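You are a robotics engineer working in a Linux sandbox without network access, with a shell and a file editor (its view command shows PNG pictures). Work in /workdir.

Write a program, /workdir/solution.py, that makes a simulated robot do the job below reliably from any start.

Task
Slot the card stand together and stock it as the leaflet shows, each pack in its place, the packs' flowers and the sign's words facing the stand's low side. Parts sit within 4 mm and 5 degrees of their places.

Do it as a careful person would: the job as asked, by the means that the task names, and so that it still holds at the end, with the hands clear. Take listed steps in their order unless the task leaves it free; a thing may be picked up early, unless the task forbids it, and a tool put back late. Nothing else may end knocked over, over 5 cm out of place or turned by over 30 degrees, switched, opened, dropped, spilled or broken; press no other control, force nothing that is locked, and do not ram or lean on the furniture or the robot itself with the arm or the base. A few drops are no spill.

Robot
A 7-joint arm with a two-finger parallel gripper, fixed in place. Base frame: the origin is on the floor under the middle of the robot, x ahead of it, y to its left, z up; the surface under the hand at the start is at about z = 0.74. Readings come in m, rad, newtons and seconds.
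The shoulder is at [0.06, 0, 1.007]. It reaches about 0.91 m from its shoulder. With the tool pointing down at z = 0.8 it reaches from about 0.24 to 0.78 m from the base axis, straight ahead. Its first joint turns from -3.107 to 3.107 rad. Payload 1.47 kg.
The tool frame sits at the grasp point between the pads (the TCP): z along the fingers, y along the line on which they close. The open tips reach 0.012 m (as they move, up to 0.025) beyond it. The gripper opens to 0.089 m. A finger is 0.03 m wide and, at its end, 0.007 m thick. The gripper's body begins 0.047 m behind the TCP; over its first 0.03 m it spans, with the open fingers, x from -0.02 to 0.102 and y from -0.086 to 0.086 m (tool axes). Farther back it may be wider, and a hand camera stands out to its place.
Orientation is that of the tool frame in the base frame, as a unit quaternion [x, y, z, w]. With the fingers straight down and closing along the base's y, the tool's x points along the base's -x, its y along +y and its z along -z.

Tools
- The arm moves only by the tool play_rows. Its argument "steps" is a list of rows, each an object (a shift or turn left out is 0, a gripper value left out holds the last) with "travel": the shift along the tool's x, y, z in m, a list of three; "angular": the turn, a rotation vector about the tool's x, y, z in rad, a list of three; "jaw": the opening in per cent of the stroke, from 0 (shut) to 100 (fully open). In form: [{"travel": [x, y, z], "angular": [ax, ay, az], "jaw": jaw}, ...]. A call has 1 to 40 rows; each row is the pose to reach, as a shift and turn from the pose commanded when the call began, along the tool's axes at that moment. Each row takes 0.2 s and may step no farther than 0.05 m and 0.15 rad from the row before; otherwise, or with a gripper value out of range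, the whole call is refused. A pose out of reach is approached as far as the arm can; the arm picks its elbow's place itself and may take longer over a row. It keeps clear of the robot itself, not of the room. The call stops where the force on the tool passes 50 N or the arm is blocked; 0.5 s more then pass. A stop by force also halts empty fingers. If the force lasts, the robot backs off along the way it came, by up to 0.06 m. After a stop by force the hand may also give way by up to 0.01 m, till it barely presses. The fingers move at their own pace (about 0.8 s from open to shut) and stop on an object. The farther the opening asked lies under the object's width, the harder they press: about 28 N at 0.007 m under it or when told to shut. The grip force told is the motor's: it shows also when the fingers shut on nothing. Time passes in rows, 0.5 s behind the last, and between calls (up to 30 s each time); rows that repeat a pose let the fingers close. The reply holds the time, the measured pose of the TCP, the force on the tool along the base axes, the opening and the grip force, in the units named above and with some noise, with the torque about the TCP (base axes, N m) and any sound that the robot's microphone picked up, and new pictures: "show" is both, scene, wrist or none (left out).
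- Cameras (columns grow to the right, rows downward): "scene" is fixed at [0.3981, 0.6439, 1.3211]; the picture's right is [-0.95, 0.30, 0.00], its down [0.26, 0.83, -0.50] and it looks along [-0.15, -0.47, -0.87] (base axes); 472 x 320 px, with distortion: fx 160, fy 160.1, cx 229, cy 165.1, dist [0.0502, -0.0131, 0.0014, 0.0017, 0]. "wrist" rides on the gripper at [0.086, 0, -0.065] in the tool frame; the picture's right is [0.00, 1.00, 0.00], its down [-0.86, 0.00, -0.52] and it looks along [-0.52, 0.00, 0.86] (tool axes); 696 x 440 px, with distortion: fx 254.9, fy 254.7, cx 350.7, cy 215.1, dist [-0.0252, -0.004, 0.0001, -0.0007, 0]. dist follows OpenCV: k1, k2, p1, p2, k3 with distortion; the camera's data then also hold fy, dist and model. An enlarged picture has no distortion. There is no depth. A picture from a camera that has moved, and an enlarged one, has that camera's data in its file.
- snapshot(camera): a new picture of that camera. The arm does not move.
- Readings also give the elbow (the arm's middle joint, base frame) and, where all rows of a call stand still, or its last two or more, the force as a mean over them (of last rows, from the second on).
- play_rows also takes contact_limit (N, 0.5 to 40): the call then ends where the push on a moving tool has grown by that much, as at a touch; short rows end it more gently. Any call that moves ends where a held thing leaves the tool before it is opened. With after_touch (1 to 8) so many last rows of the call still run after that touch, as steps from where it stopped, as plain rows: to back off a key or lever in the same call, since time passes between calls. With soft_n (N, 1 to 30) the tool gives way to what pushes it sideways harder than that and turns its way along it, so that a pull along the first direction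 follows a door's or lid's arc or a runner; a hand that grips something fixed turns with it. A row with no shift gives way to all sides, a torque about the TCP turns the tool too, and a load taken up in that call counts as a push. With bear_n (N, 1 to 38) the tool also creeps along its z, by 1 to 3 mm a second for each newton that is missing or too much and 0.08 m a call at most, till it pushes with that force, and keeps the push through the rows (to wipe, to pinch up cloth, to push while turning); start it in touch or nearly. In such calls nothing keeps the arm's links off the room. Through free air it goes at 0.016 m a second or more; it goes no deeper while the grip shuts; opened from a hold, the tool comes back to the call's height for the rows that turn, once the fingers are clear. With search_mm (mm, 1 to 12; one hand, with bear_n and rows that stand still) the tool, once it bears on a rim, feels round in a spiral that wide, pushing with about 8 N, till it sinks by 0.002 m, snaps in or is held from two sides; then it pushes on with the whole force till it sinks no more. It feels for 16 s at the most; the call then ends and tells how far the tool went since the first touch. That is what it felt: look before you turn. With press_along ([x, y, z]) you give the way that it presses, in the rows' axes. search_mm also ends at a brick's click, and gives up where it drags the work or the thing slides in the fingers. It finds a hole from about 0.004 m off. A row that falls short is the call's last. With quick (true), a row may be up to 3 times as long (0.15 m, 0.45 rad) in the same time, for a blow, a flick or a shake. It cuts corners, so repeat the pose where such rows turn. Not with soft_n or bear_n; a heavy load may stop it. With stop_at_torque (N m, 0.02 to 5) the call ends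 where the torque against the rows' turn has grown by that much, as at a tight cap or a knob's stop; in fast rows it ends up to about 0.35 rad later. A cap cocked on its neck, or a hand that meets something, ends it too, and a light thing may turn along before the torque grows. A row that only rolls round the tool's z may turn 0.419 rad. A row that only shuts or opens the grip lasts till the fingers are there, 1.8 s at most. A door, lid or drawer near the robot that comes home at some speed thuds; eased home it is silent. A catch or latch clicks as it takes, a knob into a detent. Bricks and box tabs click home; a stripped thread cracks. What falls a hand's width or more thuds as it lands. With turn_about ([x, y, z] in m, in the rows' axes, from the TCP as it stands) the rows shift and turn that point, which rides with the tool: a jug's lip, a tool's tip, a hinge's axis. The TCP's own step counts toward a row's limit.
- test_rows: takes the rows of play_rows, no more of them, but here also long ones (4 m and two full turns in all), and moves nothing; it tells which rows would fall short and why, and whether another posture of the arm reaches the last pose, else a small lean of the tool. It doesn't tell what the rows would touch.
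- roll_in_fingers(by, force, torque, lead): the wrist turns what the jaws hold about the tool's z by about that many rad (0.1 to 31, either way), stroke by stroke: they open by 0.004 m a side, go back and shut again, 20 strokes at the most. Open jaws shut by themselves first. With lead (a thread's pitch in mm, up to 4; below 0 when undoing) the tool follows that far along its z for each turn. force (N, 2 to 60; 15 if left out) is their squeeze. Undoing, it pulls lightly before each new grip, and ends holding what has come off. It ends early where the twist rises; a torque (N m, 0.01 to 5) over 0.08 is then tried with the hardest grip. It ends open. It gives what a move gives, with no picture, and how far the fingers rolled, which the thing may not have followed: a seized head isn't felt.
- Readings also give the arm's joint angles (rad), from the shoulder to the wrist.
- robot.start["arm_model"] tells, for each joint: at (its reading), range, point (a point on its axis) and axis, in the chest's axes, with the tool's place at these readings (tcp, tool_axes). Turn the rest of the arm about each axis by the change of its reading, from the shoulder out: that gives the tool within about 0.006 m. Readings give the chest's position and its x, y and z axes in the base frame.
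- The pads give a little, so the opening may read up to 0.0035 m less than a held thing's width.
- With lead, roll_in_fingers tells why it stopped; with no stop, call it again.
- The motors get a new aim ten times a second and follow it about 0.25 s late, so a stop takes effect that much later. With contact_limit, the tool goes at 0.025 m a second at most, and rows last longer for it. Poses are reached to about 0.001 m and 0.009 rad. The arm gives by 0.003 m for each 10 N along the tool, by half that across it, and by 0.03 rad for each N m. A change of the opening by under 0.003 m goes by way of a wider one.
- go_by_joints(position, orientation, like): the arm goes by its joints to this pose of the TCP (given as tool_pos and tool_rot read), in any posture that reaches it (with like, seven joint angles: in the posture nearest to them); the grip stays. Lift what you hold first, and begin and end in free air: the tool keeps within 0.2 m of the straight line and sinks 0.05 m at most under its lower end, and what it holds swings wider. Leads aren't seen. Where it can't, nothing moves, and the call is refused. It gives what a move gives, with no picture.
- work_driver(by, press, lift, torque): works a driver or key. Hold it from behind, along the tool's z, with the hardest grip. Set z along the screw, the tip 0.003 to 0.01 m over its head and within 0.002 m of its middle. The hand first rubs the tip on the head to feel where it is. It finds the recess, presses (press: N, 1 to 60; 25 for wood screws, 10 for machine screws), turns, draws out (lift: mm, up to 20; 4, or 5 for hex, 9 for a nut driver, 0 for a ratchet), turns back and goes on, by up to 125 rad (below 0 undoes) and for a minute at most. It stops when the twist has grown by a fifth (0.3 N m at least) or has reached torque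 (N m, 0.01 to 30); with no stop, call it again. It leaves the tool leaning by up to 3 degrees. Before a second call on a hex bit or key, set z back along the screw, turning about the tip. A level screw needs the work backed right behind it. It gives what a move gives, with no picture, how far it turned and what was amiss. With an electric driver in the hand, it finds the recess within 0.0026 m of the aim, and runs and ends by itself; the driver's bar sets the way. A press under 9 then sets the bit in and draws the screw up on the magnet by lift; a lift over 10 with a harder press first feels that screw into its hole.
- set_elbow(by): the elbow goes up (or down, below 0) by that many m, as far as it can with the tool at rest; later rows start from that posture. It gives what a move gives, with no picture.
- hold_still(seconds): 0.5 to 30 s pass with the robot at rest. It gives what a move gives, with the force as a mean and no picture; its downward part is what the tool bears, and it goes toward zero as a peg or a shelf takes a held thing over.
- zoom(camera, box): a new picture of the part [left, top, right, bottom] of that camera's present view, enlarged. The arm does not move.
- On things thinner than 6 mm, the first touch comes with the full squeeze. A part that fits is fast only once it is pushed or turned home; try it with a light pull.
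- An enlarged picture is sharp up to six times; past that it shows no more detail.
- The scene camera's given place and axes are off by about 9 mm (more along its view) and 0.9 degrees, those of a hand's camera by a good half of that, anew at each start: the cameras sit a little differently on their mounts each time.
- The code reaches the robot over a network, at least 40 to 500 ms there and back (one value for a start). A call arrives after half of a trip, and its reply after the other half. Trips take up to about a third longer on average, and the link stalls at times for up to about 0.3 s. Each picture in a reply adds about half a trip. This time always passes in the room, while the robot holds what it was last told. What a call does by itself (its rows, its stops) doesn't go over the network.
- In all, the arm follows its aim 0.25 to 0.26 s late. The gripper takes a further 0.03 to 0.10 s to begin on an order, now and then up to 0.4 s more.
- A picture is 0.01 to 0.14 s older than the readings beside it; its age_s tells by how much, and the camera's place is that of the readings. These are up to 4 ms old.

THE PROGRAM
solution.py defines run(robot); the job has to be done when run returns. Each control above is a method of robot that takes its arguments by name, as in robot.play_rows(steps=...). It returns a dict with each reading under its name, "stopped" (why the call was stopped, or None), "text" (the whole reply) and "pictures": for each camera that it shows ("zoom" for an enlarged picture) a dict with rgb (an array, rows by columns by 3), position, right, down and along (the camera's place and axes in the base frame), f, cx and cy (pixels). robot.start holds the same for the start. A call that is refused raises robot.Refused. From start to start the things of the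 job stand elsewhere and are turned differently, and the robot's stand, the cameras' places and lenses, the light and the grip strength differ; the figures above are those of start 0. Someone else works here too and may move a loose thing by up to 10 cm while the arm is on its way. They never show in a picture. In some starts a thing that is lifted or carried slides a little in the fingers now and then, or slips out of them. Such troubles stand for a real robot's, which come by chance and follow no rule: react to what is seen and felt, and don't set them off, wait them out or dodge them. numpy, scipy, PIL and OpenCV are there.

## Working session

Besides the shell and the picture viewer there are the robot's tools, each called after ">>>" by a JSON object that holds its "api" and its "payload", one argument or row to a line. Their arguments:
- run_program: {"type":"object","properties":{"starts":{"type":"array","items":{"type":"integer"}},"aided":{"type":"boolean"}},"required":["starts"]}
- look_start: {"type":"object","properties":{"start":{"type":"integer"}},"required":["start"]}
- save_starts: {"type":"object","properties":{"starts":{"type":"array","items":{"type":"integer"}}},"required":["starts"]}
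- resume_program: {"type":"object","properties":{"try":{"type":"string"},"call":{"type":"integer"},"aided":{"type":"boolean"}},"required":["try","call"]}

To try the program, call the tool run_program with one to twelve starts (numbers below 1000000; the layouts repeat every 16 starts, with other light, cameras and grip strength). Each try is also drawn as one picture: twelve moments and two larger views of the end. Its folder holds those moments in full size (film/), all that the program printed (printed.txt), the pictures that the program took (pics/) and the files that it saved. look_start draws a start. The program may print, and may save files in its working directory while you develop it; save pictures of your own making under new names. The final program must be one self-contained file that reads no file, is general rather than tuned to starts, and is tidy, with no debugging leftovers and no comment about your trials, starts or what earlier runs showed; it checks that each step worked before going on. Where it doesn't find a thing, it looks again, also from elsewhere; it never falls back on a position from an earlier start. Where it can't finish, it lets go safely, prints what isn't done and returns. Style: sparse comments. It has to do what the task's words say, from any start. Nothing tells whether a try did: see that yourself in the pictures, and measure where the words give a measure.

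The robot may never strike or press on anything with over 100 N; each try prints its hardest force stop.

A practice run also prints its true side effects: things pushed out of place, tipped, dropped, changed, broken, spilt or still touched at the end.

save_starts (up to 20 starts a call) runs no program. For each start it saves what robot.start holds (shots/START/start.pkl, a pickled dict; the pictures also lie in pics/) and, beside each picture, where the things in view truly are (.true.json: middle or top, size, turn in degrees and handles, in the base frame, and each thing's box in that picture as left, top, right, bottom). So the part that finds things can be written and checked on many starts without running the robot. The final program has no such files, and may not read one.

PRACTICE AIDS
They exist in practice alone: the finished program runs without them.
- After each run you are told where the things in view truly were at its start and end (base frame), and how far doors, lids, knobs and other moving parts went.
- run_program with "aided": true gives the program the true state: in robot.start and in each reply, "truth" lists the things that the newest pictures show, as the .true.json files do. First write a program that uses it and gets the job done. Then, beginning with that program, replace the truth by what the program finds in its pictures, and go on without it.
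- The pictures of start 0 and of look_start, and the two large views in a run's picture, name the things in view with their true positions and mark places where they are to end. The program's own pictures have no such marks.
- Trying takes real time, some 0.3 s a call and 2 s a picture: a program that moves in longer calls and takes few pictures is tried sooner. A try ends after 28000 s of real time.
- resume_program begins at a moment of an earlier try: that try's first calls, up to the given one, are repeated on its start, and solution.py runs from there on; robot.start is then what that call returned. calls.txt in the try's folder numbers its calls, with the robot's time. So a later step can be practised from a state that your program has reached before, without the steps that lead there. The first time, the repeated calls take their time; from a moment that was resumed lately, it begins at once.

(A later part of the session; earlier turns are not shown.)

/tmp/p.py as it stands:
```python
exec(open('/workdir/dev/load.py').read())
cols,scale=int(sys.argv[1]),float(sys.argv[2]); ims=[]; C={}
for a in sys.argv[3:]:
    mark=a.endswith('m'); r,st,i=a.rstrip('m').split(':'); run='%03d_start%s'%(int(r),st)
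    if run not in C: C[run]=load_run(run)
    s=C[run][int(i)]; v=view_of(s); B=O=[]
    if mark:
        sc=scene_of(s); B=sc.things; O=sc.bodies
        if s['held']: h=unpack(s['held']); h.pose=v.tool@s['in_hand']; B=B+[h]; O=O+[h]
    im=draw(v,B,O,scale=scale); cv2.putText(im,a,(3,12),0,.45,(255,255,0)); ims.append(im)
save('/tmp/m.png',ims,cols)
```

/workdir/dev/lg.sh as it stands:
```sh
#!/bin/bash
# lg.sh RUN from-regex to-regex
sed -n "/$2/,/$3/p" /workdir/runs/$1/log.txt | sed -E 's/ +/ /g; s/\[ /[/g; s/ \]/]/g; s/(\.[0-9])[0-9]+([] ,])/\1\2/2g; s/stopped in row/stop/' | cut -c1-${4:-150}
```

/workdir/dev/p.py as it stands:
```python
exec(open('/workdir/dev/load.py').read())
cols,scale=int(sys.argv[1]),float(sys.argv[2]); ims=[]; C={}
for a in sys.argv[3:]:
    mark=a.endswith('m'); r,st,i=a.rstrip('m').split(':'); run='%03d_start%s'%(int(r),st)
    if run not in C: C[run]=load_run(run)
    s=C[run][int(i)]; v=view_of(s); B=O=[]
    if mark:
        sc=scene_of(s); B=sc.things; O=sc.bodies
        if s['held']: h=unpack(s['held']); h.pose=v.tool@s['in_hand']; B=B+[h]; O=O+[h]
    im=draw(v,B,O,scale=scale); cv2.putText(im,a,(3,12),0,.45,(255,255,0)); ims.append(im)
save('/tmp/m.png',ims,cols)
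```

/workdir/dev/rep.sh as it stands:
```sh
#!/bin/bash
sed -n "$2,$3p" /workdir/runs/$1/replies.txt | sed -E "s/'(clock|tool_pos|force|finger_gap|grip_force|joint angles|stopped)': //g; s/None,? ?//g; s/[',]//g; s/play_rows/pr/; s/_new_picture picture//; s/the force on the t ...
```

View /tmp/m.png

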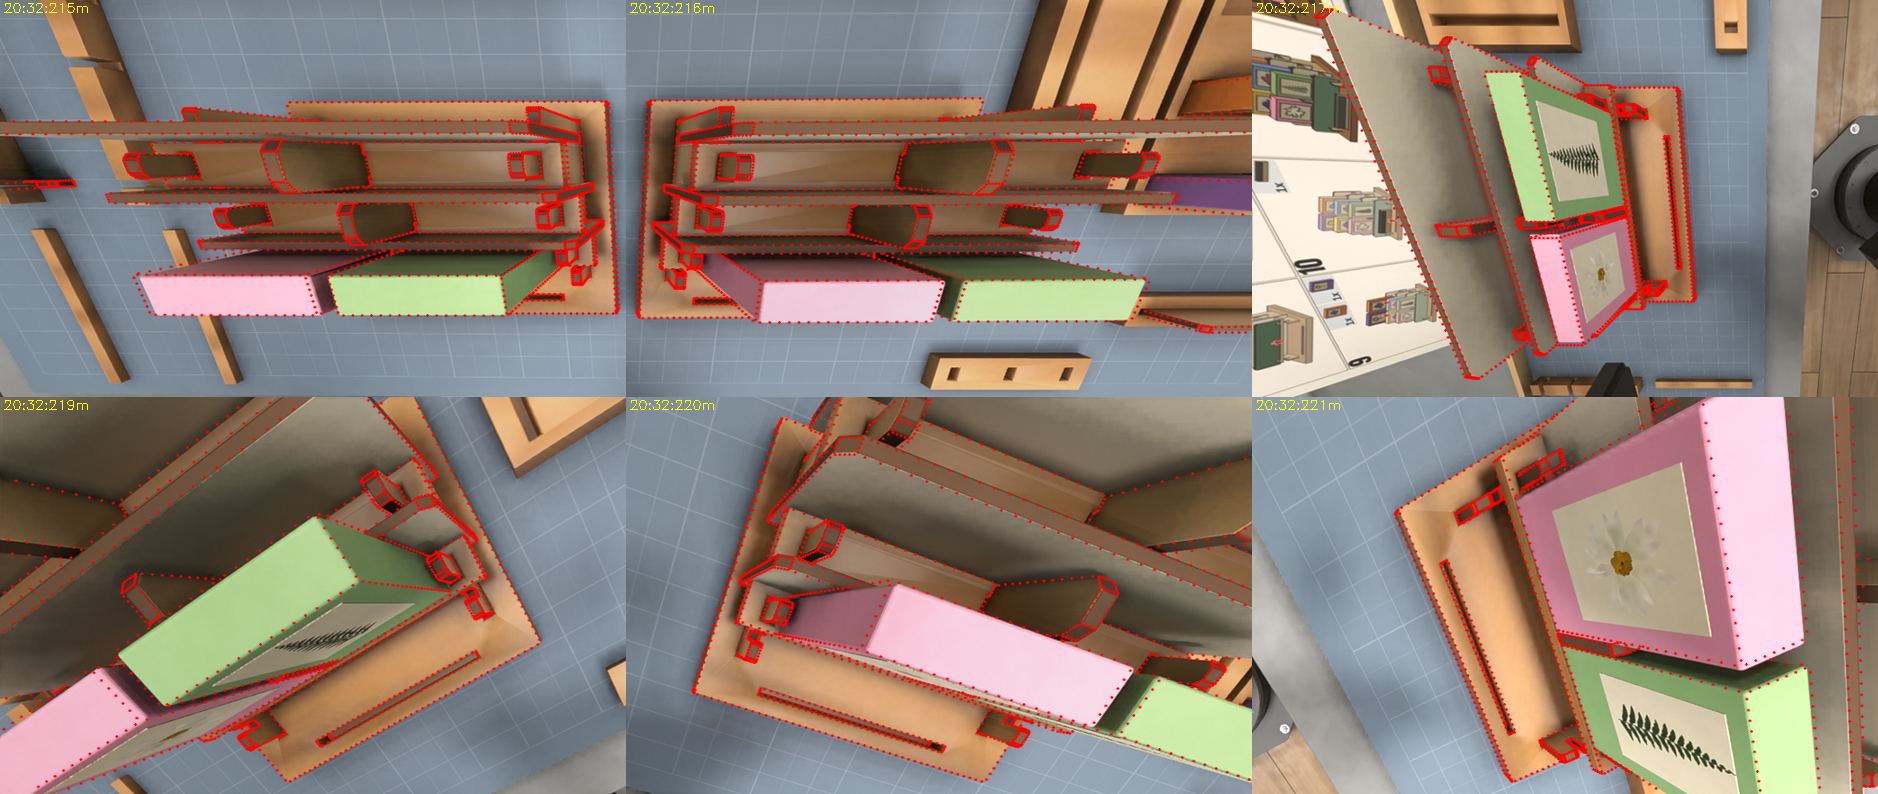

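```bash
cd /workdir && bash dev/lg.sh 020_start38 '^yellow pack' '^blue pack' 150 | grep -v "seen\|hues\|orient" | head -70; echo; bash dev/lg.sh 020_start35 '^pink pack' '^green pack' 150 | grep -v "hues\|orient" | head -50
```

```text
yellow pack 2352.6 call 1018
 hold True 18.0 32.0 [0. 5. 105.5] [127.28 -127.2 0.] lean 0
 look 0.86 [-0.0 -0.0 -0.1] [-0.1 0.0 -0.2]
 gap 17.7 18.0 [-1.0, 0.5, -0.6] [-0.04 0.3 -0.1] [0.1 0.0 -0.0]
 watch 7 1.0
 held 0.75 [0.0 0.1 0.1] [-0.1 0.0 0.0]
 foot 0.96 [-0.4 -0.5 0.3] [0. 0. -0.0]
 down 42.6 42 [0.7, 0.1, -0.1] None
 TRUE SLIP yellow card pack [0.09 0.7 -3.5] 1
 watch 7 0.0
!! yellow pack: it has slid in the fingers call 1031 pic 314
 foot 0.94 [0.2 0.0 -0.0] [0. 0. -0.0]
 spot [3.23 153.7 -1.5] [0. 0. 89.7]
 TRUE SLIP yellow card pack [0.44 -0.0 -3.9] 0
 in hand 0.83 [-0.3 3.8 -5.4] [0.4 0. -0.1]
 set [0.4 -0.55 -1.8] [-0.3 -0.0 -0.2] [0.0, -0.6, 2.3]
 hold True 18.0 32.0 [0. 5. 105.5] [127.28 -127.2 0.] lean 0
 gap 17.6 18.0 [0.5, -0.9, -0.4] [0.94 0.1 -1.3] [-0.1 0.0 -0.1]
 TRUE SLIP yellow card pack [0.21 -0.0 -2.7] 1
 watch 7 0.0
!! yellow pack: it has slid in the fingers call 1055 pic 320
 foot 0.96 [0.0 -0.3 0.0] [0. 0. 0.0]
 spot [3.23 154.0 -1.5] [0. 0. 89.7]
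 TRUE SLIP yellow card pack [-0.2 0.41 -3.1] 1
 in hand 0.82 [-0.1 4.3 -4.2] [0.8 -0.0 -0.2]
 set [-1.13 -1.4 -1.8] [-0.2 0.0 -0.0] [-0.3, 0.4, 0.6]
 hold True 18.0 32.0 [0. 5. 105.5] [127.28 -127.2 0.] lean 0
 gap 17.5 18.0 [-0.7, -0.2, -0.1] [0.86 0.2 -0.0] [-0.1 0.0 0.2]
 held 0.59 [0.5 0.0 0.0] [-0.0 -0.2 0.1]
 foot 0.96 [-0.0 0.1 0.1] [0. 0. 0.0]
 down 42.0 42 [0.1, -0.1, 0.0] None
 held 0.54 [-0.0 0.0 0.0] [0.0 0. -0.0]
 foot 0.97 [0.0 0. 0.0] [0. 0. -0.0]
 stuck 7.7
 down 7.9 -3 [0.2, -0.4, 1.0] stop
 held 0.55 [-0.0 0.0 -0.0] [-0.0 -0.0 -0.0]
 foot 0.78 [0.1 0. -0.1] [0. 0. -0.0]
 stuck 7.8
 down 7.9 -3 [-0.7, -1.6, 0.8] stop
 TRUE SLIP yellow card pack [-0.65 0.3 -7.5] 2
 watch 6 0.0
!! yellow pack: it has slid in the fingers call 1087 pic 329
 foot 0.96 [-0.1 0.0 0.0] [0. 0. 0.0]
 spot [3.23 153.8 -1.5] [0. 0. 89.6]
 TRUE SLIP yellow card pack [-0.37 0.0 -7.5] 2
 in hand 0.84 [-0.8 1.8 -8.3] [-0.7 0.4 -0.1]
 set [-0.09 -0.1 0.1] [0.0 0.0 -0.2] [-0.3, -0.2, 0.3]
 hold True 18.0 32.0 [0. 5. 105.5] [127.28 -127.2 0.] lean 0
 gap 17.7 18.0 [-0.6, -0.2, 0.3] [-0.1 -0.35 -0.6] [0.0 -0.0 0.4]
 TRUE SLIP yellow card pack [-0.7 0.35 -8.8] 2
 watch 7 0.0
!! yellow pack: it has slid in the fingers call 1109 pic 335
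 foot 0.96 [-0.1 -0.0 -0.] [0. 0. -0.0]
 spot [3.26 153.8 -1.5] [0. 0. 89.7]
 TRUE SLIP yellow card pack [-0.49 0.1 -9.4] 1
 in hand 0.83 [-0.9 3.9 -10.6] [0.7 0.5 -0.2]
 set [-0.6 0.06 -1.8] [0.0 -0.0 0.0] [-0.2, -0.9, 0.3]
 hold True 18.0 32.0 [0. 5. 105.5] [127.28 -127.2 0.] lean 0
 gap 17.4 18.0 [-0.1, 0.1, 0.8] [0.38 0.3 0.3] [-0.0 0.0 0.4]
 watch 7 1.0
 held 0.95 [-0.0 0.3 -0.0] [0.1 0.1 0.1]
 foot 0.96 [0.0 0.1 0.1] [0. 0. 0.0]
 down 41.8 42 [-0.5, -0.3, -0.3] None
 watch 7 1.0
 held 0.8 [0.33 0.0 -0.] [0.0 -0.1 0.0]
 foot 0.97 [-0. 0.1 -0.0] [0. 0. 0.0]
 down -0.6 -3 [-0.3, -0.2, 4.3] None
 foot 0.88 [0. -0.0 0.0] [0. 0. 0.]
 foot 0.93 [-0.2 0.1 0.0] [0. 0. -0.]
review side 0.81 [-0.1 0.2 -0.6] [-0.2 0.2 -0.2] 

pink pack 1733.4 call 871
 hold True 18.0 32.0 [0. 5. 105.5] [127.28 -127.2 0.] lean 0
 look 0.82 [0.0 -0.0 -0.0] [0.1 -0.1 0.1]
 gap 18.0 18.0 [-0.5, 0.4, -0.2] [-0.3 -0.79 1.3] [0.0 -0.3 0.2]
INJECT 17 21
!! pink pack: it slipped out of the fingers call 881 pic 274
 foot 0.75 [-0.1 -0.1 -0.2] [0. 0. 0.0]
 board 0.98 [-0.2 0.1 -0.0] [-0. 0. -0.]
 foot 0.8 [0.09 0.2 0.3] [0. 0. -0.0]
 stray 0.95 [-99.3 17.4 20.4] [0.9 -0. 0.2]
 stray 0.8 [-99.54 16.7 21.2] [0.9 0.0 0.2]
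 stray 0.75 [-98.8 18.0 19.0] [-0.9 -0.0 0.2]
 stray 0.7 [-99.59 17.0 22.8] [0.9 0.0 0.3]
 foot 0.92 [0.2 -0.0 0.0] [0. 0. -0.0]
 seen 0.95 [-123.7 -23.9 -47.8] [108.5 -0.5 142.9]
 foot 0.95 [-0.1 -0.0 0.1] [0. 0. 0.0]
 seen 0.97 [-124.0 -24. -47.6] [108.5 -0.8 143.5]
 foot 0.95 [-0.1 -0.0 0.0] [0. 0. 0.]
 seen 0.96 [-124.0 -23.8 -47.5] [108.4 -0.4 143.3]
 hold False 74.25 86.2 [10.5 0.1 67.3] [-127.2 -0. 127.2] lean 16
 gap 72.8 74.25 [-0.4, -0.2, 3.0] [-0.1 0.2 -0.6] [-0.0 -0.2 0.]
 spot [-119.98 168.0 7.5] [-127.2 -0.0 -127.2]
 in hand 0.96 [-1.3 0.5 0.6] [0.0 0.1 -0.1]
 set [-0.92 -0.3 0.9] [0.0 -0.0 -0.0] [-0.6, 0.1, 0.4]
 seen 0.83 [-93.7 126.7 -47.7] [126.8 0.4 127.6]
 seen 0.95 [-93.9 127.1 -46.4] [127.6 0.1 126.9]
 seen 0.97 [-93.7 127.2 -47.2] [-126.9 0.7 -126.7]
 hold False 74.25 86.2 [13.4 0.1 61.0] [166.3 -0. -68.8] lean 45
 gap 72.8 74.25 [0.0, 0.4, 2.1] [0.4 -0.1 -0.7] [-0.1 -0.1 0.2]
 spot [-67.48 168.0 -1.5] [0. -0. -89.9]
 elbow [1.772, 0.1, -0.8, 2.2, 1.1, 1.0, 1.0] None [-0.1 0.0 -0.1] [0. 0. 0.]
 in hand 0.92 [-3.7 0.8 -0.6] [0.2 0.3 0.6]
!! pink pack: it slipped out of the fingers call 944 pic 288
 foot 0.76 [-0. -1.1 -0.0] [0. 0. 0.0]
 board 0.94 [0.0 0.1 -0.4] [0. -0. 0.0]
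 foot 0.95 [0.0 1.1 -0.4] [0. 0. -0.0]
 stray 0.96 [-97.3 186.6 50.8] [0.0 -0. 1.]
 stray 0.52 [-100.6 179.0 49.8] [0.1 -0. 0.9]
 seen 0.96 [-71.5 143.6 -55.7] [-0.4 0.1 65.9]
 seen 0.92 [-71.2 145.1 -55.8] [0.1 -0.4 65.6]
 hold True 18.0 32.0 [0. 5. 105.5] [127.28 -127.2 0.] lean 0
 gap 17.3 18.0 [0.3, 0.0, 0.2] [-0.38 -0.5 0.0] [-0.1 -0.1 -0.0]
 held 0.79 [0.3 0.5 -0.0] [0.2 -0.1 0.1]
 foot 0.96 [-0.1 0.1 -0.1] [0. 0. 0.1]
 down 42.1 42 [-0.5, 0.1, -0.6] None
 held 0.77 [-0.1 0.2 -0.0] [0.0 0.2 0.1]
 foot 0.95 [0.0 0.0 -0.1] [0. 0. -0.0]
 down -0.0 -3 [-0.5, -0.3, 2.9] None
 foot 0.93 [0.5 -0.1 0.0] [0. 0. -0.0]
 seen 0.81 [-0.0 -0.4 -0.1] [0.2 0. 0.3]
```

```bash
cd /workdir && bash dev/lg.sh 020_start35 '^blue pack' '^purple pack' 150 | grep -v "hues\|orient" | head -60; echo;  bash dev/lg.sh 020_start36 '^blue pack' '^purple pack' 150 | grep -v "hues\|orient" | head -30;  bash dev/lg.sh 020_start38 '^sign' '^zzz' 150 | grep -v "hues" | head -24
```

```text
blue pack 2426.8 call 1187
 hold True 18.0 32.0 [-0. 11.6 104.63] [119.2 -119.2 15.7] lean 15
 look 0.42 [-0.0 -0.9 -0.] [0.0 -0.0 0.6]
!! blue pack: it is not where it was call 1189 pic 363
 foot 0.85 [0.2 0.1 0.] [0. 0. 0.0]
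 seen 0.65 [139.8 -325.0 -76.3] [0.0 0.1 0.2]
 seen 0.41 [127.4 -324.4 -82.1] [0.1 -0.0 0.1]
 board 0.93 [0.0 0.0 -0.1] [0. 0. 0.]
 foot 0.96 [-0.2 0.2 -0.2] [0. 0. -0.0]
 stray 0.97 [131.9 -367.1 53.7] [0.2 0. -0.9]
 stray 0.7 [137.1 -367.1 52.08] [0.1 0. -0.9]
 stray 0.54 [149.3 -367.3 50.1] [0.1 0. -1.]
 seen 0.96 [145.8 -325.5 20.7] [0.0 -165.2 -0.]
 seen 0.97 [145.5 -325.5 21.0] [0. -165. 0.1]
 seen 0.93 [145.4 -325.5 21.0] [-0.0 -164.9 0.1]
 hold False 74.25 86.2 [-1.6 0.1 62.5] [178.4 -0. 23.4] lean 0
 gap 76.4 74.25 [-0.1, 0.1, 5.7] [0.9 0.0 -2.9] [-0.1 0.1 -0.0]
!! blue pack: the fingers did not close on it as planned call 1231 pic 374
 foot 0.91 [-0.2 0.3 -0.1] [0. 0. -0.0]
 seen 0.94 [118.6 -325.8 -80.4] [-0.2 14.5 -0.0]
 seen 0.96 [118.1 -325.5 -80.2] [0.0 14.7 0.2]
 seen 0.93 [118.5 -325.7 -80.3] [-0.1 14.6 0.0]
 hold False 74.25 86.2 [-3.6 0.1 62.3] [-0. 165. 0.] lean 0
 gap 75.7 74.25 [1.4, 0.0, 3.9] [-0.9 -0.7 -3.8] [0.3 -0.2 -0.0]
 spot [-52.99 -182.5 -1.5] [0. 0. 180.]
 TRUE SLIP blue card pack [4.59 0.1 -10.3] 1
 in hand 0.96 [5.8 0.1 -10.3] [0.4 0.9 0.1]
 set [-0.16 0.3 0.1] [0.0 0.0 0.0] [-0.2, 0.0, 0.3]
 seen 0.96 [-52.5 -141.4 -85.2] [-0.0 -0.0 179.9]
 seen 0.87 [-52.3 -141.2 -84.7] [0.0 -0.0 179.8]
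 hold True 18.0 32.0 [0. 5. 105.5] [127.28 -127.2 0.] lean 0
 gap 17.1 18.0 [-0.7, 1.0, 0.4] [-0.28 -0.2 -0.6] [0.2 0.0 -0.3]
!! blue pack: it slipped out of the fingers call 1269 pic 382
 foot 0.94 [0.7 -0.4 -0.0] [0. 0. -0.0]
 board 0.94 [0.2 -0.1 0.3] [0. 0. -0.0]
 foot 0.9 [-0.3 -0.11 0.5] [0. 0. 0.0]
 stray 0.91 [-40.6 -162.5 50.5] [-0. -0. -1.]
 stray 0.64 [-34.2 -147.8 65.6] [0.0 -1. 0.]
 seen 0.85 [-41.4 -120.8 18.6] [38.1 175.8 0.3]
 seen 0.84 [-40.8 -120.7 19.4] [38.2 175.3 0.0]
 seen 0.9 [-40.48 -120.7 18.9] [-38.3 -175.5 -0.2]
 hold True 18.0 32.0 [0. 5. 105.5] [127.28 -127.2 0.] lean 0
 gap 17.3 18.0 [-0.4, 0.6, 0.1] [0.56 0.1 0.1] [-0.2 0.1 -0.0]
 watch 7 1.0
 held 0.95 [-0.3 0.4 -0.2] [0.1 0.1 0.1]
 foot 0.97 [-0.0 -0.2 -0.] [0. 0. -0.0]
 down 41.5 42 [0.2, 0.1, -0.3] None
 watch 7 1.0
 held 0.86 [-0.3 0.1 -0.0] [0.0 0.2 0.1]
 foot 0.98 [-0.0 0.0 -0.0] [0. 0. 0.0]
 down -0.6 -3 [-0.3, -2.0, 3.5] None
 foot 0.96 [0.3 0.3 -0.1] [0. 0. -0.0]
 seen 0.96 [-0.3 4.9 -4.5] [1.2 0.4 -0.9]
 foot 0.97 [-0.0 -0.1 0.1] [0. 0. 0.0]
 seen 0.95 [1.6 -0.7 -0.6] [-0.0 -0.1 -0.4]
 foot 0.97 [-0.2 -0.3 0.1] [0. 0. 0.0]
review side 0.95 [0.2 0.7 -0.1] [0.0 -0. -0.0] 
review side 0.94 [0.3 -0.3 -0.0] [0.1 -0.0 0.0] 
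review shelf 0.95 [0.6 0.3 -0.1] [0.2 0.4 0.0] 
review shelf 0.97 [0.1 0.0 0.1] [0.0 -0.2 0.0] 

blue pack 1689.7 call 831
 hold True 18.0 32.0 [0. 17.75 105.5] [110.4 -110.4 29.5] lean 30
!! blue pack: the arm did not get there call 833 pic 259
 foot 0.95 [-0.2 0.2 -0.5] [0. 0. -0.0]
 hold True 18.0 32.0 [0. 17.75 105.5] [110.4 -110.4 29.5] lean 30
 look 0.33 [0.9 0.8 -0.0] [-0.0 0.0 -0.0]
!! blue pack: it is not where it was call 837 pic 261
 foot 0.0 [0. -0. 0.] [0. 0. -0.]
 foot 0.97 [-0.0 0. 0.2] [0. 0. 0.1]
 seen 0.52 [141.4 -326.1 -84.6] [0.6 0.4 0.3]
 seen 0.41 [140.2 -326.7 -85.1] [-0.1 0.9 -0.3]
 board 0.9 [-0.05 0.0 0.0] [0. 0. -0.0]
 foot 0.94 [0.2 -0.2 0.1] [0. 0. -0.1]
 stray 0.96 [130.2 -367.6 54.1] [-0.2 -0. -0.9]
 stray 0.5 [137.44 -367.2 52.3] [0.1 0.0 -1.]
 seen 0.93 [143.4 -325.5 20.9] [178.4 -0.4 -22.5]
 seen 0.87 [143.3 -325.9 21.1] [-178.2 -0.2 23.]
 seen 0.89 [143.3 -325.9 21.1] [-178.2 -0.1 23.]
 hold False 74.25 86.2 [0.9 0.1 63.0] [0. 150. 0.] lean 15
 gap 72.7 74.25 [-0.8, -2.6, 2.5] [1.1 -0.2 -1.3] [-0.0 0.0 -0.0]
 spot [-40.32 -349.9 -1.5] [0. 0. -0.2]
 TRUE SLIP blue card pack [2.18 -0.1 -0.2] 2
 in hand 0.91 [2.2 -0.1 -0.6] [-0.3 2.1 0.0]
 set [0.96 0.6 -1.3] [0.1 -0.0 0.0] [0.3, 1.4, 2.2]
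 seen 0.87 [-40.9 -307.7 -85.5] [-0.1 -0.5 -0.6]
 seen 0.82 [-41.0 -307.5 -85.6] [0.0 -0.3 -0.7]
 seen 0.82 [-41.0 -307.5 -85.6] [0.0 -0.4 -0.7]
 seen 0.83 [-41.0 -307.5 -85.5] [0.0 -0.4 -0.8]
 hold True 18.0 32.0 [0. 5. 105.5] [127.28 -127.2 0.] lean 0
 gap 17.5 18.0 [0.4, 0.0, -1.0] [-0.62 0.8 -0.1] [-0.0 0.4 0.1]
sign 3062.1 call 1307
 hold True 4.0 18.0 [-0. 69.1 51.19] [104.0 -104.0 37.8] lean 40
 look 0.92 [0.1 0.2 -0.1] [0.0 0.0 0.0]
 gap 4.0 4.0 [1.6, 1.8, -0.4] [0.23 -0.3 0.3] [0.0 -0.0 -0.0]
 elbow [-1.431, -0.3, 2.6, 1.5, -0.4, 1.5, 2.1] None [0.3 -0.6 -1.5] [0.1 -0.0 0.0]
 watch 4 1.0
 held 0.91 [-0.1 0.3 -0.3] [0.2 0.0 -0.2]
 foot 0.92 [-0.2 -0.0 0.] [0. 0. 0.0]
 stuck 49.9
 down 48.8 21 [0.5, -0.2, -0.8] stop
 held 0.92 [-0.0 0.0 -0.0] [0.0 0.0 -0.0]
 foot 0.9 [0.29 0.2 -0.] [0. 0. 0.0]
 down 21.2 21 [-0.6, 0.4, 0.1] None
 held 0.93 [0.0 0.0 -0.0] [0.0 0.0 0.0]
 foot 0.87 [0.0 -0.0 -0.0] [0. 0. -0.1]
 down 9.9 10 [0.6, 0.8, 0.0] None
 foot 0.93 [0.1 -0.1 -0.1] [0. 0. 0.1]
 seen 0.94 [-0.0 0.4 0.1] [-0.0 0.1 -0.0]
orient sign [0.95, 1.0, 0.9, 0.9]
!! sign: the hand cannot get hold of it call 1334 pic 403
 foot 0.94 [0.0 -0.0 -0.0] [0. 0. -0.]
 foot 0.94 [0.3 0.2 -0.0] [0. 0. 0.0]
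 seen 0.95 [-0.2 0.4 0.2] [0.6 0.0 179.9]
 foot 0.96 [-0.3 0.1 0.4] [0. 0. -0.0]
```

```bash
cd /workdir && bash dev/rep.sh 020_start36 828 837 420; echo; bash dev/rep.sh 020_start38 1305 1322 330; python3 dev/p.py 3 0.9 20:36:258m 20:36:259m 20:36:260m 20:36:240m 20:36:247m 20:36:263m
```

```text
828 pr [look_at approach] 5 {1686.3 [0.4964 0.1129 1.0134] [0.4 0.6 0.2] 0.0889 0.1 [0.468 0.056 -0.241 1.815 0.047 1.445 -2.932] } []
829 zoom [glances look_at ] 0 {} []
830 pr [look_at approach] 13 {1689.7 [0.4945 0.4222 1.0132] [0.6 0.3 0.2] 0.0889 0.0 [0.754 0.63 -0.054 1.012 0.147 1.632 -2.436] } []
831 zoom [glances look_at ] 0 {} []
832 pr [travel approach] 26 {1698.0 [0.6628 0.3241 0.9765] [0.6 0.0 0.3] 0.0315 0.1 [0.63 1.073 -0.33 0.393 0.099 1.707 -0.815] } [out of reach approached as far as the arm can: row 18 (row 18: the arm is stretched; short by 0.014 m and 0.122 rad)]
833 pr [approach swing_over] 2 {1698.8 [0.6618 0.3232 0.9806] [-0.1 -0.1 0.6] 0.0315 0.1 [0.621 1.087 -0.326 0.349 0.099 1.731 -0.815] } [out of reach approached as far as the arm can: row 1 (row 1: the arm is stretched; short by 0.022 m and 0.0 rad)]
834 pr [complete recover] 3 {1700.0 [0.6616 0.3231 0.9801] [0.7 0.8 0.1] 0.0315 0.0 [0.621 1.087 -0.326 0.349 0.099 1.731 -0.815] } []
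835 zoom [recover find_stand ] 0 {} []
836 pr [travel approach] 22 {1705.6 [0.8175 0.1407 0.9376] [0.5 0.2 -0.9] 0.0315 0.1 [0.464 1.141 -0.536 0.565 0.028 1.223 1.058] } []
837 zoom [advance look_again ] 0 {} []

1305 go_by_joints [glances look_at swing_over take_posture] 0 {3059.6 [0.4124 0.5599 1.0545] [-0.6 -0.7 -0.3] 0.0248 0.1 [1.061 0.665 0.005 0.881 -0.155 1.506 1.059] } []
1306 pr [look_at approach] 5 {3062.1 [0.4119 0.5602 1.0417] [-0.5 -0.2 -0.1] 0.0887 0.1 [1.061 0.653 0.007 0.939 -0.155 1.466 1.07] } []
1307 zoom [glances look_at ] 0 {} []
1308 pr [travel approach] 36 {3071.8 [0.612 0.064 0.8743] [-0.5 0.5 -0.1] 0.0177 0.0 [-0.286 0.876 0.36 1.122 0.208 1.684 -2.356] } []
1309 zoom [advance look_again ] 0 {} []
1310 pr [travel approach] 6 {3074.5 [0.6478 0.0986 0.8496] [0.2 1.1 0.1] 0.0177 0.0 [-0.176 1.108 0.365 0.782 0.188 1.765 -2.292] } []
1311 pr [advance pick] 2 {3075.8 [0.6479 0.0989 0.8492] [-0.2 0.9 -0.3] 0.0177 0.0 [-0.176 1.108 0.365 0.784 0.187 1.763 -2.292] } []
1312 pr [advance pick] 11 {3079.0 [0.6473 0.0986 0.8042] [0.7 -0.8 0.5] 0.0177 0.1 [-0.175 1.155 0.356 0.824 0.173 1.684 -2.32] } []
1313 pr [advance pick set_gap] 2 {3080.7 [0.6478 0.099 0.8042] [1.6 1.8 -0.4] 0.004 25.7 [-0.176 1.154 0.356 0.826 0.175 1.682 -2.323] } []
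1314 zoom [pick close_up ] 0 {} []
1315 pr [advance pick] 5 {3083.3 [0.6483 0.0991 0.8265] [0.1 0.4 0.0] 0.004 26.2 [-0.175 1.134 0.361 0.798 0.176 1.726 -2.3] } []
1316 pr [travel approach] 29 {3090.8 [0.347 0.4301 1.0596] [1.0 0.3 0.3] 0.004 25.4 [-0.717 -0.827 1.525 1.726 0.14 1.279 1.414] } []
1317 pr [travel approach] 5 {3093.5 [0.3159 0.4428 1.031] [0.0 -0.4 -0.4] 0.004 25.5 [-0.826 -0.92 1.613 1.574 0.22 1.487 1.613] } []
1318 set_elbow [_new_insert insert travel raise_elbow] 0 {3095.6 [0.3155 0.4425 1.0312] [-0.1 -0.5 -0.3] 0.004 25.7 [-1.431 -0.342 2.677 1.557 -0.487 1.571 2.124] } []
1319 zoom [insert close_up ] 0 {} []
1320 zoom [insert align ] 0 {} []
1321 pr [insert lower] 40 {3105.8 [0.317 0.4418 0.8741] [-0.3 0.3 0.0] 0.004 26.2 [-1.349 -0.52 2.566 1.805 -0.4 1.196 2.251] } []
1322 pr [insert lower] 13 {3108.1 [0.317 0.4434 0.8548] [0.8 0.9 0.9] 0.004 25.7 [-1.342 -0.56 2.553 1.813 -0.379 1.15 2.258] "stopped in row 7: "} []
```

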